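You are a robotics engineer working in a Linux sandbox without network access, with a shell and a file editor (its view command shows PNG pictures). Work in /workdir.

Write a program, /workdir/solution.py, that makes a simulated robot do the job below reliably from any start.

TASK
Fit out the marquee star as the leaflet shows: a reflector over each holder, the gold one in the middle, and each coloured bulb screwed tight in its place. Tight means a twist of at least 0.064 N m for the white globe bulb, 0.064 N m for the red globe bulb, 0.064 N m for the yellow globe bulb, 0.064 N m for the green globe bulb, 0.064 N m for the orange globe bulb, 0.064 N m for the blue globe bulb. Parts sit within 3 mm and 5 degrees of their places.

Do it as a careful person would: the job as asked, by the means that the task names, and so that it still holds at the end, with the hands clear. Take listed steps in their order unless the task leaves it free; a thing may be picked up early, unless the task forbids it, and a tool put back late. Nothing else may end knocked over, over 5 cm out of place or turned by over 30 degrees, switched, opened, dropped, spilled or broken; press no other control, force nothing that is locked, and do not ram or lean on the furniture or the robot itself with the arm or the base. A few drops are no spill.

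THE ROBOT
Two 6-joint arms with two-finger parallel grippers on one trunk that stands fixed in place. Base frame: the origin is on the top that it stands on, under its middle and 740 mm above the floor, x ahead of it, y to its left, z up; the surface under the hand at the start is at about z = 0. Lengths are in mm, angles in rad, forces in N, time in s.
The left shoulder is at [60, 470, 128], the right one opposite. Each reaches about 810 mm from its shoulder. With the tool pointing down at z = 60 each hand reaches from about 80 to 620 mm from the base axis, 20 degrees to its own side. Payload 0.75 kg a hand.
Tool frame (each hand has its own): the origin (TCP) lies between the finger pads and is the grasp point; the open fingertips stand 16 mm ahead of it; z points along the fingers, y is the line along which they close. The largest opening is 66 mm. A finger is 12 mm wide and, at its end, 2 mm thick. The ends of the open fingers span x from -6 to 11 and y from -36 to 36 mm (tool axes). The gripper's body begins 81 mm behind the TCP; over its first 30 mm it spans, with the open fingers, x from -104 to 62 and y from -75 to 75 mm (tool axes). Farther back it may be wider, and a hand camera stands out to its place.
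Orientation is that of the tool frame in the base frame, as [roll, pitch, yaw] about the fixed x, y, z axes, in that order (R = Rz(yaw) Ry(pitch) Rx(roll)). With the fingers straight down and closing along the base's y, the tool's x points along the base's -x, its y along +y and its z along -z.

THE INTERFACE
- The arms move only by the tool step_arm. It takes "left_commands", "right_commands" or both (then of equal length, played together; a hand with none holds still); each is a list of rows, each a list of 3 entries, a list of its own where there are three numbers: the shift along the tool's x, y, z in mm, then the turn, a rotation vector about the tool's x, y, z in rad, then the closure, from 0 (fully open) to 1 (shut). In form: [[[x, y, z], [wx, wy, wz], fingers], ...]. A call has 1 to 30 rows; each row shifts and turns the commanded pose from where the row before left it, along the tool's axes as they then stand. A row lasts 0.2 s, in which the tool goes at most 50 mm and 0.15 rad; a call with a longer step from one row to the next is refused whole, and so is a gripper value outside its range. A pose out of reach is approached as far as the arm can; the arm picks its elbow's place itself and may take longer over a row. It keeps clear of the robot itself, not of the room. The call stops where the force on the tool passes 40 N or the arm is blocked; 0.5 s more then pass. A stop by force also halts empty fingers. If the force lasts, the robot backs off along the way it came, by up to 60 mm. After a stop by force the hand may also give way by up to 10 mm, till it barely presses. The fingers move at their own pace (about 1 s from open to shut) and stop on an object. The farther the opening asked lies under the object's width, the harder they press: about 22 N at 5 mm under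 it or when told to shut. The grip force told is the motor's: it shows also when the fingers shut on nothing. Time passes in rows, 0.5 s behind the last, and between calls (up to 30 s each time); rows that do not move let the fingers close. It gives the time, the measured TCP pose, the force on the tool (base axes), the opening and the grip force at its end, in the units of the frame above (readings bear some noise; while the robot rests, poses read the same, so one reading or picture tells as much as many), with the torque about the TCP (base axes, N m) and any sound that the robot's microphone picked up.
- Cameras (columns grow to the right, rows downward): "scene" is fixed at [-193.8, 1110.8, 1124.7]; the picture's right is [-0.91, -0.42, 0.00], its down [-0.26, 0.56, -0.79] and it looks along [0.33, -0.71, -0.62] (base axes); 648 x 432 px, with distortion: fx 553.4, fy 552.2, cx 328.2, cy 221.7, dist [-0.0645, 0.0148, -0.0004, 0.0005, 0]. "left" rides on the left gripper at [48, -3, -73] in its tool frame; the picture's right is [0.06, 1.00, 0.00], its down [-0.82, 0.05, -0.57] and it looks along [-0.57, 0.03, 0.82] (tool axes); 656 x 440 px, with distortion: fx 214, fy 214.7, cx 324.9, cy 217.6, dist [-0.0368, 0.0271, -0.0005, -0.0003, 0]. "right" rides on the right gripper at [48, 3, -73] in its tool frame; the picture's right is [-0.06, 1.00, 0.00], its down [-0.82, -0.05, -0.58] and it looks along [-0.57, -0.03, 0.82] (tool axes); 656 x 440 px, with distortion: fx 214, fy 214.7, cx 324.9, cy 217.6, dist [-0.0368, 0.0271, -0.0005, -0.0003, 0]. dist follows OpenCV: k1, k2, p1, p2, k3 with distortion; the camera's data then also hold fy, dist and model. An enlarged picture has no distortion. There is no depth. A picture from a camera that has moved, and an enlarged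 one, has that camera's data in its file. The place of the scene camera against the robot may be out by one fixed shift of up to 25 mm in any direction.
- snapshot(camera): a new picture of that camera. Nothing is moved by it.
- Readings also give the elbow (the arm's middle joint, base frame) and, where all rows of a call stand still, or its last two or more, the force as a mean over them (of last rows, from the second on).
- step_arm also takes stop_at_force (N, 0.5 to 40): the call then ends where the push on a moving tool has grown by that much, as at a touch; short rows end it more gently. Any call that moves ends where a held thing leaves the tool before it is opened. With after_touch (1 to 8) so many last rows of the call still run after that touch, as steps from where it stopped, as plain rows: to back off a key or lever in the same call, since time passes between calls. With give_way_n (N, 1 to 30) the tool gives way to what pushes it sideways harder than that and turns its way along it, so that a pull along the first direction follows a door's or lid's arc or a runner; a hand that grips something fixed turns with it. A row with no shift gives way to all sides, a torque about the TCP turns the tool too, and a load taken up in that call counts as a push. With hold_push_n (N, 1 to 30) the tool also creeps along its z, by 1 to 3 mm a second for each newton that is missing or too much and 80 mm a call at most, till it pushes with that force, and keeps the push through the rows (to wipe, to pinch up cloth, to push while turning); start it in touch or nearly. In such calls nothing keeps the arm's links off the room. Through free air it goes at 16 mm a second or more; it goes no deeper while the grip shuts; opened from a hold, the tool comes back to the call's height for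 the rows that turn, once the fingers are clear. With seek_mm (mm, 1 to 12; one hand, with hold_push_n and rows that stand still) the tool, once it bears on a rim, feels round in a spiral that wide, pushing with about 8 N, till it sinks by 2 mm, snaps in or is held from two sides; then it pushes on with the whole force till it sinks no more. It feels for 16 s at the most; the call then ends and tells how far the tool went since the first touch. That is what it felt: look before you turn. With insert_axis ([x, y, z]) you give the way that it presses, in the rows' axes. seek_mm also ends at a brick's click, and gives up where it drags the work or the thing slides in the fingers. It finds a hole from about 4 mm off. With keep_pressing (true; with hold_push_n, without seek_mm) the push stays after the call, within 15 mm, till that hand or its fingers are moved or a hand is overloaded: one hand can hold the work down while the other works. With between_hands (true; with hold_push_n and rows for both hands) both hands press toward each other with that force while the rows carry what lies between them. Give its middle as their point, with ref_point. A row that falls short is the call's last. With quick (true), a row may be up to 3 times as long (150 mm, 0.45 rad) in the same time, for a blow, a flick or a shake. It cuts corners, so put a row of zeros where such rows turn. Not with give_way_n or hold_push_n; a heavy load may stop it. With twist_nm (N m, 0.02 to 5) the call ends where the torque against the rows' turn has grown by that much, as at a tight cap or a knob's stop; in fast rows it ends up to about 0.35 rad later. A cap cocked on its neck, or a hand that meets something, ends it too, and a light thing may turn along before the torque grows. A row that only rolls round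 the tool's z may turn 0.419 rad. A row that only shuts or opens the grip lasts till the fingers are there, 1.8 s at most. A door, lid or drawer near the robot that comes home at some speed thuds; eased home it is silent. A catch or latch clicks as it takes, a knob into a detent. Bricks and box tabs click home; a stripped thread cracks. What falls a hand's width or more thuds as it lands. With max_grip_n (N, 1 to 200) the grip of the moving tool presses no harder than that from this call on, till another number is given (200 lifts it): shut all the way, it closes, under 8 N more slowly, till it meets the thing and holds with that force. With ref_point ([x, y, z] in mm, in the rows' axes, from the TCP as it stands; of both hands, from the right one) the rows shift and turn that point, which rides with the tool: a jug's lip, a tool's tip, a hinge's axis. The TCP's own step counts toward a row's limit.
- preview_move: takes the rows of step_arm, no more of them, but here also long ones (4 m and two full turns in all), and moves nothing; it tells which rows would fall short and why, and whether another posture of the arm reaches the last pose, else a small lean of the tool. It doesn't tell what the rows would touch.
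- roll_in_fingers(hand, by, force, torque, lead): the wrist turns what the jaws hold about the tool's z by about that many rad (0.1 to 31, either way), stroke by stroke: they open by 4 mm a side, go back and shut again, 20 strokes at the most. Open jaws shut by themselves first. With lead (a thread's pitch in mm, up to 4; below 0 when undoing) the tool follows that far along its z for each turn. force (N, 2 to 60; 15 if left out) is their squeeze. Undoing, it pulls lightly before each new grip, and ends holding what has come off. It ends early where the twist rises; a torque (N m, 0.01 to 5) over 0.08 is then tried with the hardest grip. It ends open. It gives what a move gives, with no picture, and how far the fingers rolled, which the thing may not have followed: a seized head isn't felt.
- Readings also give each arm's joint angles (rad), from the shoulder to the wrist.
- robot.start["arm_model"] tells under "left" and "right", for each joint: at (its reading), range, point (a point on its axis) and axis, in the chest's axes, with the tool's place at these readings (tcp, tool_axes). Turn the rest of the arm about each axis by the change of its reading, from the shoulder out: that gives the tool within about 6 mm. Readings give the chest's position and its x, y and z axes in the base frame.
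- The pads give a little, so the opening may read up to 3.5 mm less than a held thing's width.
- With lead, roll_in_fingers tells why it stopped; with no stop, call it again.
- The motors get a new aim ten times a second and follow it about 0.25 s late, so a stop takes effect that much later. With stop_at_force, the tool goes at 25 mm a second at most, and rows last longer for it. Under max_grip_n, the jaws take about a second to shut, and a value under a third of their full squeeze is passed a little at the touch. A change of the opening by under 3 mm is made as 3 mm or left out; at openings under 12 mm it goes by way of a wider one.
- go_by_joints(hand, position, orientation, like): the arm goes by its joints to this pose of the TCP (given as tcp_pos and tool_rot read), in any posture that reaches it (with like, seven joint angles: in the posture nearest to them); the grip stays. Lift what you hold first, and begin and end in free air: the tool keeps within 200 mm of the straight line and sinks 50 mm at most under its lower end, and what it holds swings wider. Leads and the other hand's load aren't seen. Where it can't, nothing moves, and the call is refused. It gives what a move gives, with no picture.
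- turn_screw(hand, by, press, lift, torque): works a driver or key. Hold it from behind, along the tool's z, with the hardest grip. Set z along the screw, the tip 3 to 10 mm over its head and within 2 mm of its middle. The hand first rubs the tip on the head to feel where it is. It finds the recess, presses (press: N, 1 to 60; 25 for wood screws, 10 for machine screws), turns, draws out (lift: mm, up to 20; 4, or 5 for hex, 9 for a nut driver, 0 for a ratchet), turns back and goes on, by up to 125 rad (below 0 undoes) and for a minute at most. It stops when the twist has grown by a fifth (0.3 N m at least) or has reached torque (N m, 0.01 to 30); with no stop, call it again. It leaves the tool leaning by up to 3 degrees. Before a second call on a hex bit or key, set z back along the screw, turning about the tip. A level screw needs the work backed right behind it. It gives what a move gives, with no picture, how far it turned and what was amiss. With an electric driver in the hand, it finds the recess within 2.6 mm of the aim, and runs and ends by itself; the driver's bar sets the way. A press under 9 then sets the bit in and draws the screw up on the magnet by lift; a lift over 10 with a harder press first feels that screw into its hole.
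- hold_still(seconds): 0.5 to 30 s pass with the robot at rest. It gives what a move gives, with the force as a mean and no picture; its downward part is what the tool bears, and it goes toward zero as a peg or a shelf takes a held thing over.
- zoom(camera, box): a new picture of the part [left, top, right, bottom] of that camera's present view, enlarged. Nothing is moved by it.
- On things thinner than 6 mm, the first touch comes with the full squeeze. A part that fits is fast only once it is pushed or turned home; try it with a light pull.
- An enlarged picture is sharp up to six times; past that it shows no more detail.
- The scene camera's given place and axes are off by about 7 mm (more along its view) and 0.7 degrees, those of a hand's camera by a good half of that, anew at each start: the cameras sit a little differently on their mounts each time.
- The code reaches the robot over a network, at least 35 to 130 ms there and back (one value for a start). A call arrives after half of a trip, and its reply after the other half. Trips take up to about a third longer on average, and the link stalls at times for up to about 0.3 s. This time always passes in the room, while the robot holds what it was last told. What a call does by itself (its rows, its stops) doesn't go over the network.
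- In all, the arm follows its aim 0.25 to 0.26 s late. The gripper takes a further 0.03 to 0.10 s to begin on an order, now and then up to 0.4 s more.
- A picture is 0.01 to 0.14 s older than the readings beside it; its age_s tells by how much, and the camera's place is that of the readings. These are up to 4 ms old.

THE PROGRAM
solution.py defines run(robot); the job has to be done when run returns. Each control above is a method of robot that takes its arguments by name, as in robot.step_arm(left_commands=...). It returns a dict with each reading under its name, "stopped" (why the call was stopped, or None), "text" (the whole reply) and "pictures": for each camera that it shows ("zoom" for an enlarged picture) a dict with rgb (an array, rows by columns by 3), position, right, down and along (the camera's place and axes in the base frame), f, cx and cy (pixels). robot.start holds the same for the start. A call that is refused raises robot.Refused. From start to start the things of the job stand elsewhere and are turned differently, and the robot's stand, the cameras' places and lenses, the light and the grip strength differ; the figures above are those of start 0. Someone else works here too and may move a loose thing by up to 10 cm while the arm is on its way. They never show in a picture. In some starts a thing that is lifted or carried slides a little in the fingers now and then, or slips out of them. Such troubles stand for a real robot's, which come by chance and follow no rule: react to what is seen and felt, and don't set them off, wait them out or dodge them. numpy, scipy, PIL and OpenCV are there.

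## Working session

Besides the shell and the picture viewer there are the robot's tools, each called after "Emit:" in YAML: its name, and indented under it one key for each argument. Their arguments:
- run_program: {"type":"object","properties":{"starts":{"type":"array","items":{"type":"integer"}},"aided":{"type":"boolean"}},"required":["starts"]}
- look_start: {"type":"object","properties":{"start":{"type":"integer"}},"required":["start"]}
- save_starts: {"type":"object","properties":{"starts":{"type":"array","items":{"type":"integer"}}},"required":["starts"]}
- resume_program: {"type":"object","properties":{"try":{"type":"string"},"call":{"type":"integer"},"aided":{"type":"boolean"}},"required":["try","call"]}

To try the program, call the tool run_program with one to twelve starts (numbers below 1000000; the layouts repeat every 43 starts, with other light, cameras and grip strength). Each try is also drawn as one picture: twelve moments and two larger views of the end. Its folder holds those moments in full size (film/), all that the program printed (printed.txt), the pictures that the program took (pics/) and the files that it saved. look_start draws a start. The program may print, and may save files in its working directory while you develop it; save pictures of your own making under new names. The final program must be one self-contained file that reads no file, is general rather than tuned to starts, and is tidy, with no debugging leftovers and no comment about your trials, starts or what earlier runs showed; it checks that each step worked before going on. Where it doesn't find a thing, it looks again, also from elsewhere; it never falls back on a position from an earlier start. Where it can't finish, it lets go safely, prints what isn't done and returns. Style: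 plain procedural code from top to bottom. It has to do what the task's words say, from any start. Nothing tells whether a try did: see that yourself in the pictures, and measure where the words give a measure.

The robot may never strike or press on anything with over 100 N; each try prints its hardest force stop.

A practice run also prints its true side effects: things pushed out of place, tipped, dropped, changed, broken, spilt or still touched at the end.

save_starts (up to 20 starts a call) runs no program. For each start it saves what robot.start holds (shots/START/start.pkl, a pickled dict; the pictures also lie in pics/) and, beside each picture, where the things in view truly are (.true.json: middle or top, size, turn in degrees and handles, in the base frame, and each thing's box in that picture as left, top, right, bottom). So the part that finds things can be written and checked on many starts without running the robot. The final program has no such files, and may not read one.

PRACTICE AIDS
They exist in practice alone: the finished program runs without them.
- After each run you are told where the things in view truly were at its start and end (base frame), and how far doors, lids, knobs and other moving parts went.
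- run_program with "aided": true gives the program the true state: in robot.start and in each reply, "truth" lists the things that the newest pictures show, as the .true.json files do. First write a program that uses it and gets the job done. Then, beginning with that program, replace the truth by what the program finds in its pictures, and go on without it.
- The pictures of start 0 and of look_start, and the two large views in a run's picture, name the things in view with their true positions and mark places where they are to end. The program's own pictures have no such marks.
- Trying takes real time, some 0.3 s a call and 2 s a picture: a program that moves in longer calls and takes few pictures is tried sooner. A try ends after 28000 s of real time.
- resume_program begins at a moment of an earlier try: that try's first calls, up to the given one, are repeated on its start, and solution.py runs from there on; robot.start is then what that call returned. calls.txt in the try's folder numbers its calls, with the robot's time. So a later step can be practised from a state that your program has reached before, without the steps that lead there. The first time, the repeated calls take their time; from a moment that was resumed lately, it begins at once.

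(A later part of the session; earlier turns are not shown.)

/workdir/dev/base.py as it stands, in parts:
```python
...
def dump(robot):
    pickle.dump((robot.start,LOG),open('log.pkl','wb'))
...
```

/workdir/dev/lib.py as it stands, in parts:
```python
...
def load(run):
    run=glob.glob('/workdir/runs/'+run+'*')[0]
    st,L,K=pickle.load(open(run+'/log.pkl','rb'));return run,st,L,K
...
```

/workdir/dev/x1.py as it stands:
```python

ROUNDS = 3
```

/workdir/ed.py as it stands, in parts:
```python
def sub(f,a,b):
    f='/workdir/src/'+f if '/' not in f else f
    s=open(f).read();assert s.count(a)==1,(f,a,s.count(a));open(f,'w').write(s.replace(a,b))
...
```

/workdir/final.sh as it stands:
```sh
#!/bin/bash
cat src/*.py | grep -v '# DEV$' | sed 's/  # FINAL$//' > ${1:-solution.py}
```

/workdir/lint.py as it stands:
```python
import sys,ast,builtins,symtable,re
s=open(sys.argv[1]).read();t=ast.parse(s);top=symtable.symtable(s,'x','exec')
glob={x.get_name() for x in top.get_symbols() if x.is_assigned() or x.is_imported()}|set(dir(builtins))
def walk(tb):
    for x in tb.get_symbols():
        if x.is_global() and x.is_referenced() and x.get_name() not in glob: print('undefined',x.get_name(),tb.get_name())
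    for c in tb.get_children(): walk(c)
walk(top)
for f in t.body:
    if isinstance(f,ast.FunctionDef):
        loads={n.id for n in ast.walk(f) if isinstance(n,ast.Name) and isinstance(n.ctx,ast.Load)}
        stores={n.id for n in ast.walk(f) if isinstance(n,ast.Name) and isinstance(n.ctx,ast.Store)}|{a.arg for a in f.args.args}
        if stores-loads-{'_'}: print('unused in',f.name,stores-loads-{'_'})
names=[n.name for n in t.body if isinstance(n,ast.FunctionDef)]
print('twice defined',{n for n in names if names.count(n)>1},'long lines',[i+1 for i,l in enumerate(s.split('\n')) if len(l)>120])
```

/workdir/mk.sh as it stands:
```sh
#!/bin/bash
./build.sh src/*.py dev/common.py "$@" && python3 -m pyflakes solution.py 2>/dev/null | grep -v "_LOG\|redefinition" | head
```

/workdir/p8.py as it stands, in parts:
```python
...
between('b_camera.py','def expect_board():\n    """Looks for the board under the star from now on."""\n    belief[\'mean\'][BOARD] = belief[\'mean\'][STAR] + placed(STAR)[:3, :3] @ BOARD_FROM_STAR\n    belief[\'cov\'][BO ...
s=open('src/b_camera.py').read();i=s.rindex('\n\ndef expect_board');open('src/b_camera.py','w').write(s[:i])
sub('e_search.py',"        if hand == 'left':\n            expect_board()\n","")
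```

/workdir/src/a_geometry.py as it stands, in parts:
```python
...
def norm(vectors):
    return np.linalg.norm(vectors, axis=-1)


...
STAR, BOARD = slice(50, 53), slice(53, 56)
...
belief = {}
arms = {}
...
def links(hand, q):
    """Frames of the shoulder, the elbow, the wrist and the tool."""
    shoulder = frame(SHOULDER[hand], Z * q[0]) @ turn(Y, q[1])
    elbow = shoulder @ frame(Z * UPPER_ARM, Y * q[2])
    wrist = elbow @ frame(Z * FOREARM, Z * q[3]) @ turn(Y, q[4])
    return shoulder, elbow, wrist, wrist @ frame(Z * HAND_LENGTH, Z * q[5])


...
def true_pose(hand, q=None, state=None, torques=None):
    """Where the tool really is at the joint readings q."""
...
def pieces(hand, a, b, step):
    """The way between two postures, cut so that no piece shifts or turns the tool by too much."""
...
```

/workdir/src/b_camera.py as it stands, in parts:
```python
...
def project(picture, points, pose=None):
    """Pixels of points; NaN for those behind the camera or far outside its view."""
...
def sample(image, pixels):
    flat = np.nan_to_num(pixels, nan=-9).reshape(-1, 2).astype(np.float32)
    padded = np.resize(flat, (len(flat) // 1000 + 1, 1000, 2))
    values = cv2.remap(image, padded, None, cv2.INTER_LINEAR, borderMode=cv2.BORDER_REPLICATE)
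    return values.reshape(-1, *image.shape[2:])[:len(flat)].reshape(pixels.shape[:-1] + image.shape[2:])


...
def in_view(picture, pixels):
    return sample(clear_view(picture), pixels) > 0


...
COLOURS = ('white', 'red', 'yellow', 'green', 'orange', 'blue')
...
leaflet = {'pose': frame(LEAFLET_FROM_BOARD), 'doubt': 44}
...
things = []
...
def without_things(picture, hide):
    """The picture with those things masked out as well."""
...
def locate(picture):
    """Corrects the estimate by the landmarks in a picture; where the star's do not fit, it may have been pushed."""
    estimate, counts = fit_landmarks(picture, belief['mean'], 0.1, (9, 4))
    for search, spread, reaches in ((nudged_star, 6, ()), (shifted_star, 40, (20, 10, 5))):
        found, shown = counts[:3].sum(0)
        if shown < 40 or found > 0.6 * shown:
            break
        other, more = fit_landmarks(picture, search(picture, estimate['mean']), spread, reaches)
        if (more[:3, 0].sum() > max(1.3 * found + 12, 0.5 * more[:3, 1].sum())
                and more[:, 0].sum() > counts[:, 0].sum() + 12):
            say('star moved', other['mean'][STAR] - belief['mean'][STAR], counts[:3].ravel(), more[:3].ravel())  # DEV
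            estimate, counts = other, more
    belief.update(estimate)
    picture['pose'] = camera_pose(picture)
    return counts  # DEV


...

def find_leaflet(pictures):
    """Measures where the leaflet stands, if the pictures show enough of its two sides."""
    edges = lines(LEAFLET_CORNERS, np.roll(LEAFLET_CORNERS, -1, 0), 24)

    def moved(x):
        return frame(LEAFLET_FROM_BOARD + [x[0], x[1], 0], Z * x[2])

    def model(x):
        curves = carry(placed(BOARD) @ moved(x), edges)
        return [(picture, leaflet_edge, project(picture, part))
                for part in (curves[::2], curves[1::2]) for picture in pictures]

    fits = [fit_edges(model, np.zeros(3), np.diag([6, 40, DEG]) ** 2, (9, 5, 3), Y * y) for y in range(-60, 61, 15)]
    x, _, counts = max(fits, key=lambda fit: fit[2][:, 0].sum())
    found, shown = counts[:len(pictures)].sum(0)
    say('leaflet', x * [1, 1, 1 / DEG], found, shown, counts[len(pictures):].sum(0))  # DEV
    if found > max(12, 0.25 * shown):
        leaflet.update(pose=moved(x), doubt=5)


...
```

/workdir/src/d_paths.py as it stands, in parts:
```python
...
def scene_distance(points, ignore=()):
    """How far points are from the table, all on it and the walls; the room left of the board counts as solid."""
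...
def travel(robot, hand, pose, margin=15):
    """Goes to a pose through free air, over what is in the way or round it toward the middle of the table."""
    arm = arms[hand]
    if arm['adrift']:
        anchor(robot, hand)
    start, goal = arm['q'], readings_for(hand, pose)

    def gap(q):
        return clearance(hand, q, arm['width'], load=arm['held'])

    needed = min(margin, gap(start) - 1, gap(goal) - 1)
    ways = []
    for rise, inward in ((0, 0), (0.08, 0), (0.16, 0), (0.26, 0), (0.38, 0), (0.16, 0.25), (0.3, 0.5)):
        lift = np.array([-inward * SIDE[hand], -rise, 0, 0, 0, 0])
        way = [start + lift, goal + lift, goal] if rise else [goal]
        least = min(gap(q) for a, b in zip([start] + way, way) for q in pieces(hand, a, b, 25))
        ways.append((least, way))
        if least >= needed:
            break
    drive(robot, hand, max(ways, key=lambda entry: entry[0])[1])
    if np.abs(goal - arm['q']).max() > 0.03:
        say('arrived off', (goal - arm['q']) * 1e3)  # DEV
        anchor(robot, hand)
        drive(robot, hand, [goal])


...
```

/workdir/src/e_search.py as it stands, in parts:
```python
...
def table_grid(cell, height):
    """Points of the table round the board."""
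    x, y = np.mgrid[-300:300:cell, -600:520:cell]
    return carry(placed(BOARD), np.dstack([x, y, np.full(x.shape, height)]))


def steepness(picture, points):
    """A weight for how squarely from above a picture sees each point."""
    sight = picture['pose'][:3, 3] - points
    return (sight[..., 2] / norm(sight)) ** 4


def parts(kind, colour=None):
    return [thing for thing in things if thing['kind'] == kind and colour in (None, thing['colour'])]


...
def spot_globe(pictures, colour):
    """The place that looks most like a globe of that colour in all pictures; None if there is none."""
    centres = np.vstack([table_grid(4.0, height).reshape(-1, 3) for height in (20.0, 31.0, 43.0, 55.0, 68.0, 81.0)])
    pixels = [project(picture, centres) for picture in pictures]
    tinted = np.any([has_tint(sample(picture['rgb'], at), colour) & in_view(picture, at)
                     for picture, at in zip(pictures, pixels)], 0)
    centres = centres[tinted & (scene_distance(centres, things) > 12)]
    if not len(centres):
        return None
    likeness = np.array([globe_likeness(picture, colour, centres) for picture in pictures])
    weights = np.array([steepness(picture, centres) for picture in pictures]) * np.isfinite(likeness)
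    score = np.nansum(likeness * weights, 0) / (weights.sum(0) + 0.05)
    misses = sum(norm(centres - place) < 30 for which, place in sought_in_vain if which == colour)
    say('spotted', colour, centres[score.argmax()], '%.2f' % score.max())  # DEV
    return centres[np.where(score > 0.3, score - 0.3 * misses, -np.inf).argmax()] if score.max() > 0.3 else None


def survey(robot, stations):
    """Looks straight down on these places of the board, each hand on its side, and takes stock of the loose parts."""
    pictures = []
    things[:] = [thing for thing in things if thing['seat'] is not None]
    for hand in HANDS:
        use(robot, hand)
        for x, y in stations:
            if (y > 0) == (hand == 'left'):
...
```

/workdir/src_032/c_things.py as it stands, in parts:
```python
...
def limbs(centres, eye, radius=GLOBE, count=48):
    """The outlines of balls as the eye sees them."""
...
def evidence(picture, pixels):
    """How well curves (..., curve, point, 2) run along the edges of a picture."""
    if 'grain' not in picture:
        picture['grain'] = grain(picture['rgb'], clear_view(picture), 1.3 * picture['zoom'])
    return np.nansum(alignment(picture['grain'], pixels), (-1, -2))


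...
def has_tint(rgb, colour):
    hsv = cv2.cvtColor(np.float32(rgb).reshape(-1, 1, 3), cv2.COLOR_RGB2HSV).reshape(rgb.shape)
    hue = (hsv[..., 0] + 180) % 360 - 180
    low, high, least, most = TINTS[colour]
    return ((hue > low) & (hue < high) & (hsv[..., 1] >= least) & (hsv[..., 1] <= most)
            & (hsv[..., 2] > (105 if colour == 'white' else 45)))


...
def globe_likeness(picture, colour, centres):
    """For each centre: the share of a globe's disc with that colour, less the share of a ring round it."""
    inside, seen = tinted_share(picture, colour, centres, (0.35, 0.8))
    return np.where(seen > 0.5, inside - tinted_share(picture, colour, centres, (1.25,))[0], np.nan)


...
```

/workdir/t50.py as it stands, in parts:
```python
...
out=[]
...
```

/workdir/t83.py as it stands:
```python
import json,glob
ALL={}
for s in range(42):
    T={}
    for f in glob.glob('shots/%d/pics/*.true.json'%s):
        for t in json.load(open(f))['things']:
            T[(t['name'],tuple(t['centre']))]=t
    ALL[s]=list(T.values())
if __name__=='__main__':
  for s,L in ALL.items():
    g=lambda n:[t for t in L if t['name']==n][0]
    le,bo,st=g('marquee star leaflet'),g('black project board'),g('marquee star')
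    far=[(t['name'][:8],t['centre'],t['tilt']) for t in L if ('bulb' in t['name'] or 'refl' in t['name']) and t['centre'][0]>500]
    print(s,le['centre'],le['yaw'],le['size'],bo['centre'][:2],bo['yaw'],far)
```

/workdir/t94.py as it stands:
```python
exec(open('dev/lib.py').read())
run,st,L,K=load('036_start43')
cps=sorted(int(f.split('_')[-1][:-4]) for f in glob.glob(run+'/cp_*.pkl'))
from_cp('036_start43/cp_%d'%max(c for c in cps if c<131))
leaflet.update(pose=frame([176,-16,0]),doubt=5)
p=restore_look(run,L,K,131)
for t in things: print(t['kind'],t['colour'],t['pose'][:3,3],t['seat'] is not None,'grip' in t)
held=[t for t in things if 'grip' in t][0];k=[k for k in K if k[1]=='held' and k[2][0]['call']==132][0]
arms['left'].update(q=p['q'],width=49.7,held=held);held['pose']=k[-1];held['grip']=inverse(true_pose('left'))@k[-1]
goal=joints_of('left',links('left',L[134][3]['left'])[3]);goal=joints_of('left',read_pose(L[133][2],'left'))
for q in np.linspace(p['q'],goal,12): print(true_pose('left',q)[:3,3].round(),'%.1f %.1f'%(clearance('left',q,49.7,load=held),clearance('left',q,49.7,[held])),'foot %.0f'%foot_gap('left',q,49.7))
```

```bash
cd /workdir && cat > t98.py <<'EOF'
exec(open('dev/lib.py').read())
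from t83 import ALL
import multiprocessing as mp
def cands(pictures,colour):
    centres = np.vstack([table_grid(4.0, height).reshape(-1, 3) for height in (20.0, 31.0, 43.0, 55.0, 68.0, 81.0)])
    pixels = [project(picture, centres) for picture in pictures]
    tinted = np.any([has_tint(sample(picture['rgb'], at), colour) & in_view(picture, at)
                     for picture, at in zip(pictures, pixels)], 0)
    centres = centres[tinted & (scene_distance(centres, things) > 12)]
    likeness = np.array([globe_likeness(picture, colour, centres) for picture in pictures])
    weights = np.array([steepness(picture, centres) for picture in pictures]) * np.isfinite(likeness)
    score = np.nansum(likeness * weights, 0) / (weights.sum(0) + 0.05)
    k=score>0.15
    centres,score,weights=centres[k],score[k],weights[:,k]
    ro=np.array([evidence(p,project(p,limbs(centres,p['pose'][:3,3],count=24))[:,None])/24 for p in pictures])
    return centres,score,(ro*weights).sum(0)/(weights.sum(0)+0.05),weights.sum(0)
def one(f):
    s,P,T,B,LF=pickle.load(open(f,'rb'));things[:]=T;belief.update(B);leaflet.update(LF)
    for p in P: p['rgb']=p['rgb'].astype(np.float32)
    M=[without_things(p,things) for p in P]
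    R={}
    for colour in COLOURS:
        tr=[t for t in ALL[s%43] if t['name'].startswith(colour) and 'bulb' in t['name']]
        if tr: R[colour]=(np.array(tr[0]['centre']),cands(M,colour))
    return os.path.basename(f),R
with mp.Pool(2) as pool: R=dict(pool.map(one,sorted(glob.glob('/tmp/sv/*.pkl'))))
pickle.dump(R,open('/tmp/cands.pkl','wb'))
EOF
OMP_NUM_THREADS=1 timeout 570 python3 t98.py 2>&1 | tail -5
cat > t99.py <<'EOF'
import pickle,numpy as np
R=pickle.load(open('/tmp/cands.pkl','rb'))
for n,r in R.items():
    if 'white' not in r: continue
    tr,(c,s,ro,w)=r['white'];near=np.linalg.norm((c-tr)[:,:2],axis=1)<22;far=np.linalg.norm((c-tr)[:,:2],axis=1)>45
    def best(k,t):
        if not k.any(): return '   -      '
        i=np.where(k,t,-9).argmax();return '%.2f %.2f w%.1f'%(s[i],ro[i],w[i])
    print(n[:-4].ljust(12),'true',best(near,s+ro),'| false by tint',best(far,s),'| by sum',best(far,s+ro))
EOF
python3 t99.py
```

```text
027_start0   true 0.83 0.37 w0.5 | false by tint 0.57 0.31 w0.5 | by sum 0.47 0.41 w0.5
027_start14  true 0.92 0.63 w2.1 | false by tint 0.59 0.08 w0.4 | by sum 0.59 0.08 w0.4
027_start16  true 0.90 0.40 w1.8 | false by tint 0.46 0.16 w0.6 | by sum 0.40 0.24 w0.5
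027_start6   true 0.85 0.48 w0.5 | false by tint 0.57 0.23 w0.5 | by sum 0.48 0.40 w0.5
028_start10  true 0.80 0.51 w1.8 | false by tint 0.45 0.13 w0.5 | by sum 0.39 0.24 w0.5
028_start11  true 0.89 0.23 w1.8 | false by tint 0.55 0.30 w0.5 | by sum 0.55 0.30 w0.5
028_start12  true 0.74 0.51 w0.9 | false by tint 0.55 0.20 w0.4 | by sum 0.44 0.42 w0.5
028_start15  true 0.82 0.59 w2.0 | false by tint 0.63 0.05 w0.4 | by sum 0.61 0.09 w0.3
028_start18  true 0.94 0.50 w0.9 | false by tint 0.63 0.23 w0.5 | by sum 0.49 0.44 w0.5
028_start2   true 0.75 0.59 w2.0 | false by tint 0.50 0.22 w0.4 | by sum 0.50 0.22 w0.4
028_start3   true 0.85 0.56 w2.1 | false by tint 0.45 0.17 w0.6 | by sum 0.44 0.21 w0.5
028_start44  true 0.73 0.41 w0.5 | false by tint 0.45 0.18 w0.5 | by sum 0.40 0.28 w0.6
028_start7   true 0.83 0.56 w2.0 | false by tint 0.83 0.50 w0.6 | by sum 0.83 0.50 w0.6
028_start8   true 0.84 0.49 w0.9 | false by tint 0.45 0.20 w0.6 | by sum 0.45 0.20 w0.6
028_start9   true 0.77 0.49 w0.6 | false by tint 0.69 0.15 w0.4 | by sum 0.66 0.19 w0.4
029_start19  true 0.94 0.47 w2.3 | false by tint 0.46 0.16 w0.5 | by sum 0.42 0.24 w0.6
029_start20  true 0.82 0.44 w0.5 | false by tint 0.47 0.41 w0.6 | by sum 0.47 0.41 w0.6
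029_start24  true 0.90 0.31 w1.9 | false by tint 0.48 0.34 w0.5 | by sum 0.48 0.34 w0.5
029_start4   true 0.71 0.35 w0.6 | false by tint 0.72 0.05 w0.6 | by sum 0.72 0.05 w0.6
030_start11  true 0.69 0.47 w0.5 | false by tint 0.53 0.27 w0.5 | by sum 0.42 0.42 w0.5
030_start13  true 0.94 0.44 w1.7 | false by tint 0.44 0.16 w0.5 | by sum 0.41 0.26 w0.5
030_start17  true 0.79 0.58 w2.0 | false by tint 0.71 0.18 w0.4 | by sum 0.71 0.18 w0.4
030_start19  true 0.93 0.47 w2.3 | false by tint 0.44 0.16 w0.5 | by sum 0.42 0.23 w0.6
030_start20  true 0.78 0.45 w0.5 | false by tint 0.48 0.38 w0.6 | by sum 0.48 0.38 w0.6
030_start21  true 0.77 0.52 w0.5 | false by tint 0.48 0.15 w0.6 | by sum 0.48 0.15 w0.6
030_start22  true 0.76 0.58 w2.0 | false by tint 0.49 0.16 w0.5 | by sum 0.41 0.24 w0.4
030_start23  true 0.92 0.49 w1.8 | false by tint 0.45 0.13 w0.4 | by sum 0.45 0.14 w0.4
030_start5   true 0.85 0.42 w0.9 | false by tint 0.52 0.21 w0.5 | by sum 0.44 0.31 w0.5
031_start19  true 0.93 0.46 w2.3 | false by tint 0.45 0.18 w0.5 | by sum 0.42 0.25 w0.6
031_start22  true 0.76 0.57 w2.0 | false by tint 0.47 0.14 w0.5 | by sum 0.41 0.22 w0.4
031_start24  true 0.88 0.30 w1.9 | false by tint 0.49 0.20 w0.5 | by sum 0.47 0.32 w0.5
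031_start25  true 0.95 0.52 w2.0 | false by tint 0.46 0.17 w0.5 | by sum 0.46 0.17 w0.5
031_start26  true 0.88 0.53 w0.5 | false by tint 0.50 0.34 w0.5 | by sum 0.50 0.34 w0.5
031_start27  true 0.76 0.42 w0.5 | false by tint 0.51 0.25 w0.5 | by sum 0.44 0.43 w0.5
031_start28  true 0.78 0.56 w2.0 | false by tint 0.48 0.16 w0.5 | by sum 0.23 0.40 w0.6
031_start29  true 0.81 0.48 w0.5 | false by tint 0.61 0.13 w0.4 | by sum 0.51 0.30 w0.5
031_start4   true 0.65 0.30 w0.5 | false by tint 0.75 0.03 w0.6 | by sum 0.75 0.03 w0.6
034_start14  true 0.91 0.59 w2.1 | false by tint 0.45 0.00 w0.6 | by sum 0.39 0.20 w0.5
034_start30  true 0.74 0.39 w0.5 | false by tint 0.45 0.18 w0.6 | by sum 0.38 0.38 w0.6
034_start33  true 0.81 0.58 w2.0 | false by tint 0.48 0.09 w0.5 | by sum 0.48 0.09 w0.5
034_start39  true 0.83 0.54 w0.5 | false by tint 0.50 0.35 w0.5 | by sum 0.50 0.35 w0.5
034_start40  true 0.94 0.47 w2.1 | false by tint 0.44 0.19 w0.5 | by sum 0.44 0.19 w0.5
034_start6   true 0.85 0.48 w0.5 | false by tint 0.57 0.22 w0.4 | by sum 0.49 0.39 w0.5
036_start39  true 0.90 0.55 w0.5 | false by tint 0.48 0.24 w0.5 | by sum 0.44 0.43 w0.5
036_start43  true 0.68 0.44 w0.5 | false by tint 0.45 0.15 w0.7 | by sum 0.44 0.40 w0.5
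036_start45  true 0.80 0.58 w2.1 | false by tint 0.46 0.09 w0.3 | by sum 0.43 0.19 w0.4
036_start46  true 0.87 0.64 w1.9 | false by tint 0.45 0.10 w0.5 | by sum 0.42 0.21 w0.5
036_start51  true 0.79 0.48 w0.8 | false by tint 0.45 0.17 w0.3 | by sum 0.45 0.22 w0.6
036_start52  true 0.79 0.44 w0.6 | false by tint 0.46 0.12 w0.5 | by sum 0.44 0.22 w0.6
036_start53  true 0.72 0.46 w1.9 | false by tint 0.45 0.13 w0.5 | by sum 0.44 0.21 w0.5
036_start55  true 0.90 0.30 w1.6 | false by tint 0.57 0.20 w0.4 | by sum 0.52 0.34 w0.5
036_start58  true 0.86 0.57 w2.2 | false by tint 0.45 0.20 w0.6 | by sum 0.43 0.24 w0.5
036_start59  true 0.90 0.44 w1.8 | false by tint 0.46 0.15 w0.5 | by sum 0.43 0.25 w0.5
036_start61  true 0.94 0.45 w0.9 | false by tint 0.53 0.38 w0.5 | by sum 0.53 0.38 w0.5
036_start87  true 0.73 0.37 w0.5 | false by tint 0.44 0.20 w0.5 | by sum 0.40 0.27 w0.6
```

```bash
cd /workdir && cp -r src src_036 && python3 - <<'EOF'
from ed import *
sub('src/e_search.py','''    if not len(centres):
        return None
    likeness = np.array([globe_likeness(picture, colour, centres) for picture in pictures])
    weights = np.array([steepness(picture, centres) for picture in pictures]) * np.isfinite(likeness)
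    score = np.nansum(likeness * weights, 0) / (weights.sum(0) + 0.05)
    misses = sum(norm(centres - place) < 30 for which, place in sought_in_vain if which == colour)
    say('spotted', colour, centres[score.argmax()], '%.2f' % score.max())  # DEV
    return centres[np.where(score > 0.3, score - 0.3 * misses, -np.inf).argmax()] if score.max() > 0.3 else None
''','''    if not len(centres):
        return None
    likeness = np.array([globe_likeness(picture, colour, centres) for picture in pictures])
    weights = np.array([steepness(picture, centres) for picture in pictures]) * np.isfinite(likeness)
    weights /= weights.sum(0) + 0.05
    score = np.nansum(likeness * weights, 0)
    likely = score > 0.3
    if not likely.any():
        return None
    centres, score = centres[likely], score[likely]
    for picture, weight in zip(pictures, weights[:, likely]):
        outlines = project(picture, limbs(centres, picture['pose'][:3, 3], count=24))
        score += weight * evidence(picture, outlines[:, None]) / 24
    score -= 0.5 * sum(norm(centres - place) < 30 for which, place in sought_in_vain if which == colour)
    say('spotted', colour, centres[score.argmax()], '%.2f' % score.max())  # DEV
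    return centres[score.argmax()]
''')
sub('src/e_search.py','''"""The place that looks most like a globe of that colour in all pictures; None if there is none."""''','''"""The place that looks most like that globe in all pictures, by colour and outline; None if there is none."""''')
sub('src/e_search.py','''    find_leaflet(pictures)
''','''    find_leaflet(pictures)
    shiny = [thing for thing in parts('reflector') if thing['seat'] is None]
    pictures = [without_things(picture, shiny) for picture in pictures]
''')
sub('src/d_paths.py','''    needed = min(margin, gap(start) - 1, gap(goal) - 1)
    ways = []
''','''    def spare(q):
        """The gap beyond what is needed; only near its ends may a way be as tight as they are."""
        allowed = [tight + 0.2 * norm(links(hand, q)[3][:3, 3] - end) for tight, end in ends]
        return gap(q) - min(margin, *allowed)

    ends, ways = [(gap(q) - 1, links(hand, q)[3][:3, 3]) for q in (start, goal)], []
''')
sub('src/d_paths.py','''        least = min(gap(q) for a, b in zip([start] + way, way) for q in pieces(hand, a, b, 25))
        ways.append((least, way))
        if least >= needed:
            break
''','''        least = min(spare(q) for a, b in zip([start] + way, way) for q in pieces(hand, a, b, 25))
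        ways.append((least - 4 * rise, way))
        if least >= 0:
            break
    else: say('tight way', np.array([w[0] for w in ways]), 'ends %.0f %.0f' % (ends[0][0], ends[1][0]))  # DEV
''')
sub('src/b_camera.py','''            estimate, counts = other, more
''','''            dragged = 0.2 * norm((other['mean'] - belief['mean'])[STAR])
            other['cov'][BOARD, BOARD] += np.diag([dragged, dragged, dragged / 300]) ** 2
            estimate, counts = other, more
''')
sub('src/b_camera.py','''"""Corrects the estimate by the landmarks in a picture; where the star's do not fit, it may have been pushed."""''','''"""Corrects the estimate by the landmarks in a picture.

    Where the star's do not fit, it may have been pushed, and may have dragged the board along."""''')
EOF
cat > t100.py <<'EOF'
exec(open('dev/lib.py').read())
from t83 import ALL
import multiprocessing as mp
def one(f):
    s,P,T,B,LF=pickle.load(open(f,'rb'));things[:]=T;belief.update(B);leaflet.update(LF)
    for p in P: p['rgb']=p['rgb'].astype(np.float32)
    M=[without_things(p,things) for p in P];out=[]
    for colour in COLOURS:
        tr=[t for t in ALL[s%43] if t['name'].startswith(colour) and 'bulb' in t['name']]
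        c=spot_globe(M,colour)
        if tr: out.append((os.path.basename(f),colour,-1 if c is None else norm((c-tr[0]['centre'])[:2])))
    return out
with mp.Pool(2) as pool: R=sum(pool.map(one,sorted(glob.glob('/tmp/sv/*.pkl'))),[])
print(len(R),[r for r in R if not 0<=r[2]<22])
EOF
OMP_NUM_THREADS=1 timeout 570 python3 t100.py 2>&1 | tail -5
cat >> t94.py <<'EOF'
arms['left']['adrift']=False
def drive(r,h,w): print('way of',len(w),[true_pose('left',q)[:3,3].round() for q in w])
def anchor(*a): pass
say=print
travel(None,'left',true_pose('left',goal))
EOF
python3 t94.py | tail -4
```

```text
329 [('029_start24.pkl', 'blue', -1)]
[426. -47.  97.] 25.1 36.0 foot 400
way of 3 [array([374., 160., 131.]), array([424., -44., 198.]), array([426., -47.,  97.])]
arrived off [  68.76  234.78 -539.84 -636.66 -407.02 2584.93]
way of 1 [array([426., -47.,  97.])]
```

```bash
cd /workdir && ./final.sh /tmp/f.py && python3 lint.py /tmp/f.py; ./mk.sh dev/x1.py
```

```text
unused in finger_edge {'outer'}
unused in any_edge {'inner', 'outer'}
twice defined set() long lines []
```

Emit:
run_program:
  starts: [43,4,53,30,33,24]

```text
start 43: the program ran to its end; ended at 1303 s after 1162 calls; force stops 0; side effects: none; picture: runs/037_start43/film.png
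truly, at the start (base frame, mm): gold reflector middle [542.0, 235.0, 16.0], turned 14.0 degrees; silver reflector middle [469.0, 273.0, 20.0], turned -90.0 degrees; silver reflector middle [279.0, 168.0, 20.0], turned -90.0 degrees; silver reflector middle [374.0, 168.0, 20.0], turned -90.0 degrees; silver reflector middle [469.0, 168.0, 20.0], turned -90.0 degrees; silver reflector middle [204.0, 256.0, 15.0], turned -70.0 degrees; white globe bulb middle [361.0, -440.0, 20.0], turned 12.0 degrees; red globe bulb middle [339.0, -231.0, 33.0], turned 86.0 degrees; yellow globe bulb middle [500.0, -414.0, 31.0], turned -106.0 degrees; green globe bulb middle [469.0, -262.0, 42.0], turned -90.0 degrees; orange globe bulb middle [529.0, -345.0, 31.0], turned 88.0 degrees; blue globe bulb middle [220.0, -433.0, 20.0], turned 79.0 degrees; marquee star middle [376.0, -47.0, 32.0], turned -90.0 degrees; black project board middle [374.0, -47.0, 13.0], turned -90.0 degrees; marquee star leaflet middle [647.0, -63.0, 133.0], turned -89.0 degrees
truly, at the end (base frame, mm): gold reflector middle [353.0, -46.0, 45.0], turned -37.0 degrees; silver reflector middle [435.0, -47.0, 45.0], turned -43.0 degrees; silver reflector middle [287.0, -95.0, 45.0], turned 29.0 degrees; silver reflector middle [378.0, 31.0, 45.0], turned -78.0 degrees; silver reflector middle [286.0, 2.0, 45.0], turned 175.0 degrees; silver reflector middle [378.0, -125.0, 45.0], turned 34.0 degrees; white globe bulb middle [353.0, -47.0, 68.0], turned -142.0 degrees; red globe bulb middle [435.0, -47.0, 68.0], turned -148.0 degrees; yellow globe bulb middle [379.0, 31.0, 68.0], turned -126.0 degrees; green globe bulb middle [287.0, 2.0, 68.0], turned -95.0 degrees; orange globe bulb middle [286.0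, -95.0, 68.0], turned 54.0 degrees; blue globe bulb middle [377.0, -125.0, 68.0], turned -121.0 degrees; blue t-shirt middle [353.0, 485.0, 46.0], its own corners (two of the hem, then the upper outer ends) [[310.0, 386.0, 2.0], [328.0, 418.0, 1.0], [392.0, 388.0, 30.0], [378.0, 389.0, 4.0]], the middle of its top edge [374.0, 543.0, 79.0], 12% lying open; black project board middle [375.0, -46.0, 13.0], turned -90.0 degrees; marquee star middle [377.0, -47.0, 32.0], turned -90.0 degrees
The white bulb is screwed home with 0.18 N m.
The red bulb is screwed home with 0.24 N m.
The yellow bulb is screwed home with 0.20 N m.
The green bulb is screwed home with 0.30 N m.
The orange bulb is screwed home with 0.23 N m.
The blue bulb is screwed home with 0.18 N m.

start 4: the program ran to its end; ended at 1123 s after 1032 calls; force stops 0; side effects: none; picture: runs/037_start4/film.png
truly, at the start (base frame, mm): gold reflector middle [374.0, 273.0, 20.0], turned -90.0 degrees; silver reflector middle [469.0, 273.0, 20.0], turned -90.0 degrees; silver reflector middle [211.0, 329.0, 15.0], turned 72.0 degrees; silver reflector middle [374.0, 168.0, 20.0], turned -90.0 degrees; silver reflector middle [469.0, 168.0, 20.0], turned -90.0 degrees; silver reflector middle [279.0, 273.0, 20.0], turned -90.0 degrees; white globe bulb middle [315.0, -489.0, 16.0], turned -70.0 degrees; red globe bulb middle [359.0, -218.0, 28.0], turned 139.0 degrees; yellow globe bulb middle [521.0, -388.0, 30.0], turned 136.0 degrees; green globe bulb middle [511.0, -262.0, 33.0], turned -34.0 degrees; orange globe bulb middle [279.0, -262.0, 42.0], turned -90.0 degrees; blue globe bulb middle [271.0, -535.0, 17.0], turned 109.0 degrees; marquee star middle [376.0, -47.0,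 32.0], turned -90.0 degrees; black project board middle [374.0, -47.0, 13.0], turned -90.0 degrees; marquee star leaflet middle [647.0, -35.0, 133.0], turned -90.0 degrees; blue t-shirt middle [353.0, 485.0, 46.0], its own corners (two of the hem, then the upper outer ends) [[310.0, 386.0, 2.0], [328.0, 418.0, 1.0], [392.0, 388.0, 30.0], [378.0, 389.0, 4.0]], the middle of its top edge [374.0, 543.0, 79.0], 12% lying open
truly, at the end (base frame, mm): gold reflector middle [351.0, -46.0, 45.0], turned -51.0 degrees; silver reflector middle [433.0, -47.0, 45.0], turned 6.0 degrees; silver reflector middle [286.0, 1.0, 45.0], turned -150.0 degrees; silver reflector middle [377.0, -125.0, 45.0], turned 19.0 degrees; silver reflector middle [377.0, 32.0, 45.0], turned -112.0 degrees; silver reflector middle [285.0, -94.0, 45.0], turned -153.0 degrees; white globe bulb middle [352.0, -47.0, 68.0], turned -83.0 degrees; red globe bulb middle [434.0, -47.0, 68.0], turned 158.0 degrees; yellow globe bulb middle [377.0, 31.0, 68.0], turned -87.0 degrees; green globe bulb middle [285.0, 1.0, 68.0], turned -144.0 degrees; orange globe bulb middle [285.0, -95.0, 68.0], turned -66.0 degrees; blue globe bulb middle [377.0, -125.0, 68.0], turned -120.0 degrees; blue t-shirt middle [353.0, 485.0, 46.0], its own corners (two of the hem, then the upper outer ends) [[310.0, 386.0, 2.0], [328.0, 418.0, 1.0], [392.0, 388.0, 30.0], [378.0, 389.0, 4.0]], the middle of its top edge [374.0, 543.0, 79.0], 12% lying open; black project board middle [374.0, -47.0, 13.0], turned -90.0 degrees; marquee star middle [376.0, -47.0, 32.0], turned -90.0 degrees
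The white bulb is screwed home with 0.19 N m.
The red bulb is screwed home with 0.17 N m.
The yellow bulb is screwed home with 0.38 N m.
The green bulb is screwed home with 0.24 N m.
The orange bulb is screwed home with 0.23 N m.
The blue bulb is screwed home with 0.40 N m.

start 53: the program ran to its end; ended at 1233 s after 1052 calls; force stops 0; side effects: none; picture: runs/037_start53/film.png
truly, at the start (base frame, mm): gold reflector middle [374.0, 273.0, 20.0], turned -90.0 degrees; silver reflector middle [469.0, 273.0, 20.0], turned -90.0 degrees; silver reflector middle [279.0, 168.0, 20.0], turned -90.0 degrees; silver reflector middle [374.0, 168.0, 20.0], turned -90.0 degrees; silver reflector middle [469.0, 168.0, 20.0], turned -90.0 degrees; silver reflector middle [279.0, 273.0, 20.0], turned -90.0 degrees; white globe bulb middle [389.0, -305.0, 31.0], turned 63.0 degrees; red globe bulb middle [354.0, -208.0, 31.0], turned 120.0 degrees; yellow globe bulb middle [500.0, -400.0, 30.0], turned 111.0 degrees; green globe bulb middle [447.0, -196.0, 35.0], turned 109.0 degrees; orange globe bulb middle [279.0, -262.0, 42.0], turned -90.0 degrees; blue globe bulb middle [410.0, -447.0, 20.0], turned -73.0 degrees; marquee star middle [376.0, -47.0, 32.0], turned -90.0 degrees; black project board middle [374.0, -47.0, 13.0], turned -90.0 degrees; marquee star leaflet middle [644.0, -47.0, 133.0], turned -90.0 degrees; blue t-shirt middle [353.0, 485.0, 46.0], its own corners (two of the hem, then the upper outer ends) [[310.0, 386.0, 2.0], [328.0, 418.0, 1.0], [392.0, 388.0, 30.0], [378.0, 389.0, 4.0]], the middle of its top edge [374.0, 543.0, 79.0], 12% lying open
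truly, at the end (base frame, mm): gold reflector middle [352.0, -47.0, 45.0], turned -53.0 degrees; silver reflector middle [377.0, -125.0, 45.0], turned 117.0 degrees; silver reflector middle [433.0, -47.0, 45.0], turned -15.0 degrees; silver reflector middle [377.0, 31.0, 45.0], turned -76.0 degrees; silver reflector middle [285.0, 1.0, 45.0], turned 164.0 degrees; silver reflector middle [286.0, -95.0, 45.0], turned 8.0 degrees; white globe bulb middle [352.0, -47.0, 68.0], turned 19.0 degrees; red globe bulb middle [434.0, -47.0, 68.0], turned -111.0 degrees; yellow globe bulb middle [377.0, 31.0, 68.0], turned -173.0 degrees; green globe bulb middle [285.0, 1.0, 68.0], turned 44.0 degrees; orange globe bulb middle [286.0, -95.0, 68.0], turned -65.0 degrees; blue globe bulb middle [377.0, -125.0, 68.0], turned -50.0 degrees; blue t-shirt middle [353.0, 485.0, 46.0], its own corners (two of the hem, then the upper outer ends) [[310.0, 386.0, 2.0], [328.0, 418.0, 1.0], [392.0, 388.0, 30.0], [378.0, 389.0, 4.0]], the middle of its top edge [374.0, 543.0, 79.0], 12% lying open; black project board middle [374.0, -47.0, 13.0], turned -90.0 degrees; marquee star middle [376.0, -47.0, 32.0], turned -90.0 degrees
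The white bulb is screwed home with 0.33 N m.
The red bulb is screwed home with 0.30 N m.
The yellow bulb is screwed home with 0.18 N m.
The green bulb is screwed home with 0.20 N m.
The orange bulb is screwed home with 0.29 N m.
The blue bulb is screwed home with 0.28 N m.

start 30: the program ran to its end; ended at 1138 s after 959 calls; force stops 0; side effects: none; picture: runs/037_start30/film.png
truly, at the start (base frame, mm): gold reflector middle [374.0, 273.0, 20.0], turned -90.0 degrees; silver reflector middle [545.0, 215.0, 15.0], turned 140.0 degrees; silver reflector middle [274.0, 144.0, 20.0], turned -159.0 degrees; silver reflector middle [374.0, 168.0, 20.0], turned -90.0 degrees; silver reflector middle [469.0, 168.0, 20.0], turned -90.0 degrees; silver reflector middle [279.0, 273.0, 20.0], turned -90.0 degrees; white globe bulb middle [334.0, -464.0, 24.0], turned 104.0 degrees; red globe bulb middle [374.0, -262.0, 42.0], turned -90.0 degrees; yellow globe bulb middle [506.0, -309.0, 31.0], turned 109.0 degrees; green globe bulb middle [469.0, -262.0, 42.0], turned -90.0 degrees; orange globe bulb middle [279.0, -262.0, 42.0], turned -90.0 degrees; blue globe bulb middle [220.0, -436.0, 20.0], turned 77.0 degrees; marquee star middle [376.0, -47.0, 32.0], turned -90.0 degrees; black project board middle [374.0, -47.0, 13.0], turned -90.0 degrees; marquee star leaflet middle [644.0, -47.0, 133.0], turned -90.0 degrees
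truly, at the end (base frame, mm): gold reflector middle [352.0, -47.0, 45.0], turned -44.0 degrees; silver reflector middle [377.0, -125.0, 45.0], turned 85.0 degrees; silver reflector middle [286.0, 2.0, 45.0], turned -100.0 degrees; silver reflector middle [285.0, -94.0, 45.0], turned -87.0 degrees; silver reflector middle [378.0, 32.0, 45.0], turned 115.0 degrees; silver reflector middle [434.0, -48.0, 45.0], turned -3.0 degrees; white globe bulb middle [352.0, -47.0, 68.0], turned -144.0 degrees; red globe bulb middle [434.0, -47.0, 68.0], turned -42.0 degrees; yellow globe bulb middle [378.0, 31.0, 68.0], turned -110.0 degrees; green globe bulb middle [286.0, 2.0, 68.0], turned -30.0 degrees; orange globe bulb middle [285.0, -94.0, 68.0], turned -68.0 degrees; blue globe bulb middle [377.0, -125.0, 68.0], turned 134.0 degrees; blue t-shirt middle [353.0, 484.0, 46.0], its own corners (two of the hem, then the upper outer ends) [[311.0, 386.0, 2.0], [329.0, 418.0, 1.0], [392.0, 387.0, 30.0], [379.0, 388.0, 4.0]], the middle of its top edge [374.0, 543.0, 79.0], 12% lying open; black project board middle [374.0, -47.0, 13.0], turned -90.0 degrees; marquee star middle [376.0, -47.0, 32.0], turned -90.0 degrees
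The white bulb is screwed home with 0.32 N m.
The red bulb is screwed home with 0.23 N m.
The yellow bulb is screwed home with 0.21 N m.
The green bulb is screwed home with 0.20 N m.
The orange bulb is screwed home with 0.29 N m.
The blue bulb is screwed home with 0.24 N m.

start 33: the program ran to its end; ended at 1096 s after 991 calls; force stops 0; side effects: none; picture: runs/037_start33/film.png
truly, at the start (base frame, mm): gold reflector middle [374.0, 273.0, 20.0], turned -90.0 degrees; silver reflector middle [545.0, 250.0, 15.0], turned -92.0 degrees; silver reflector middle [279.0, 168.0, 20.0], turned -90.0 degrees; silver reflector middle [374.0, 168.0, 20.0], turned -90.0 degrees; silver reflector middle [481.0, 142.0, 20.0], turned 93.0 degrees; silver reflector middle [206.0, 284.0, 16.0], turned -12.0 degrees; white globe bulb middle [374.0, -367.0, 42.0], turned -90.0 degrees; red globe bulb middle [365.0, -214.0, 31.0], turned 130.0 degrees; yellow globe bulb middle [578.0, -279.0, 24.0], turned 35.0 degrees; green globe bulb middle [469.0, -262.0, 42.0], turned -90.0 degrees; orange globe bulb middle [279.0, -262.0, 42.0], turned -90.0 degrees; blue globe bulb middle [204.0, -427.0, 20.0], turned 7.0 degrees; marquee star middle [376.0, -47.0, 32.0], turned -90.0 degrees; black project board middle [374.0, -47.0, 13.0], turned -90.0 degrees; marquee star leaflet middle [644.0, -47.0, 133.0], turned -90.0 degrees
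truly, at the end (base frame, mm): gold reflector middle [353.0, -46.0, 45.0], turned -43.0 degrees; silver reflector middle [379.0, -124.0, 45.0], turned -163.0 degrees; silver reflector middle [287.0, -94.0, 45.0], turned -66.0 degrees; silver reflector middle [378.0, 32.0, 45.0], turned -56.0 degrees; silver reflector middle [286.0, 2.0, 45.0], turned 22.0 degrees; silver reflector middle [435.0, -45.0, 45.0], turned 93.0 degrees; white globe bulb middle [353.0, -46.0, 68.0], turned -19.0 degrees; red globe bulb middle [435.0, -46.0, 68.0], turned 155.0 degrees; yellow globe bulb middle [378.0, 32.0, 68.0], turned 50.0 degrees; green globe bulb middle [286.0, 2.0, 68.0], turned -30.0 degrees; orange globe bulb middle [287.0, -95.0, 68.0], turned -91.0 degrees; blue globe bulb middle [378.0, -124.0, 68.0], turned -167.0 degrees; blue t-shirt middle [353.0, 484.0, 46.0], its own corners (two of the hem, then the upper outer ends) [[311.0, 386.0, 2.0], [329.0, 418.0, 1.0], [392.0, 387.0, 30.0], [379.0, 388.0, 4.0]], the middle of its top edge [374.0, 543.0, 79.0], 12% lying open; black project board middle [374.0, -47.0, 13.0], turned -90.0 degrees; marquee star middle [377.0, -46.0, 32.0], turned -90.0 degrees
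The white bulb is screwed home with 0.32 N m.
The red bulb is screwed home with 0.23 N m.
The yellow bulb is screwed home with 0.39 N m.
The green bulb is screwed home with 0.22 N m.
The orange bulb is screwed home with 0.31 N m.
The blue bulb is screwed home with 0.23 N m.

start 24: the program ran to its end; ended at 1206 s after 1115 calls; force stops 0; side effects: none; picture: runs/037_start24/film.png
truly, at the start (base frame, mm): gold reflector middle [374.0, 273.0, 20.0], turned -90.0 degrees; silver reflector middle [469.0, 273.0, 20.0], turned -90.0 degrees; silver reflector middle [279.0, 168.0, 20.0], turned -90.0 degrees; silver reflector middle [374.0, 168.0, 20.0], turned -90.0 degrees; silver reflector middle [469.0, 168.0, 20.0], turned -90.0 degrees; silver reflector middle [544.0, 286.0, 15.0], turned -95.0 degrees; white globe bulb middle [385.0, -436.0, 20.0], turned 13.0 degrees; red globe bulb middle [374.0, -262.0, 42.0], turned -90.0 degrees; yellow globe bulb middle [494.0, -403.0, 31.0], turned -141.0 degrees; green globe bulb middle [469.0, -262.0, 42.0], turned -90.0 degrees; orange globe bulb middle [295.0, -227.0, 31.0], turned 131.0 degrees; blue globe bulb middle [248.0, -449.0, 20.0], turned 80.0 degrees; marquee star middle [376.0, -47.0, 32.0], turned -90.0 degrees; black project board middle [374.0, -47.0, 13.0], turned -90.0 degrees; marquee star leaflet middle [644.0, -47.0, 133.0], turned -90.0 degrees
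truly, at the end (base frame, mm): gold reflector middle [353.0, -46.0, 45.0], turned -43.0 degrees; silver reflector middle [287.0, 3.0, 45.0], turned -125.0 degrees; silver reflector middle [436.0, -47.0, 45.0], turned 51.0 degrees; silver reflector middle [379.0, 31.0, 45.0], turned -45.0 degrees; silver reflector middle [287.0, -94.0, 45.0], turned -103.0 degrees; silver reflector middle [378.0, -125.0, 45.0], turned -169.0 degrees; white globe bulb middle [353.0, -46.0, 68.0], turned -122.0 degrees; red globe bulb middle [435.0, -47.0, 68.0], turned -55.0 degrees; yellow globe bulb middle [379.0, 31.0, 68.0], turned -50.0 degrees; green globe bulb middle [287.0, 3.0, 68.0], turned -68.0 degrees; orange globe bulb middle [286.0, -94.0, 68.0], turned -123.0 degrees; blue globe bulb middle [377.0, -124.0, 68.0], turned -15.0 degrees; blue t-shirt middle [353.0, 484.0, 46.0], its own corners (two of the hem, then the upper outer ends) [[311.0, 386.0, 2.0], [329.0, 418.0, 1.0], [392.0, 387.0, 30.0], [379.0, 388.0, 4.0]], the middle of its top edge [374.0, 543.0, 79.0], 12% lying open; black project board middle [375.0, -46.0, 13.0], turned -90.0 degrees; marquee star middle [377.0, -47.0, 32.0], turned -91.0 degrees
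The white bulb is screwed home with 0.33 N m.
The red bulb is screwed home with 0.29 N m.
The yellow bulb is screwed home with 0.29 N m.
The green bulb is screwed home with 0.22 N m.
The orange bulb is screwed home with 0.40 N m.
The blue bulb is screwed home with 0.33 N m.
```

```bash
cd /workdir; ls runs/037_start43 | head; for r in runs/037_*; do echo == $r; f=$(ls $r/*.txt | grep -v "calls\|printed" | head -1); grep -a "TROUBLE\|star moved\|HELD BACK\|tight way\|arrived off" $f | cut -c1-150; done
```

```text
calls.txt
cp_1018.pkl
cp_1160.pkl
cp_118.pkl
cp_148.pkl
cp_180.pkl
cp_212.pkl
cp_240.pkl
cp_370.pkl
cp_486.pkl
== runs/037_start24
[144 146] TROUBLE fit_reflector the part is no longer where it was
== runs/037_start30
[90 104] tight way [-14.58  -1.25  -1.57  -1.34  -2.04  -8.44 -62.97] ends 36 11
[98 114] tight way [-22.78  -3.12  -3.44  -4.14  -4.52 -12.45 -55.43] ends 6 25
[838 984] tight way [ -14.36  -10.58  -13.64  -10.75  -11.22  -44.23 -103.62] ends 18 5
== runs/037_start33
[719 777] tight way [-26.07  -7.41 -10.35 -10.93 -11.4  -22.5  -23.26] ends 1 10
== runs/037_start4
== runs/037_start43
[822 905] star moved [0.38 1.95 0.01] [ 3  4  7 14 40 85] [ 0  4  4 13 79 86]
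[832 910] TROUBLE fit_bulb the bulb has turned in the fingers
[837 950] star moved [ 0.23 -2.92 -0.01] [ 9 21  0  0  6 19] [25 25  0  0  8 22]
[949 1074] star moved [-0.   -0.36  0.  ] [20 34  1  7 19 81] [21 34  2  9 46 83]
== runs/037_start53
```

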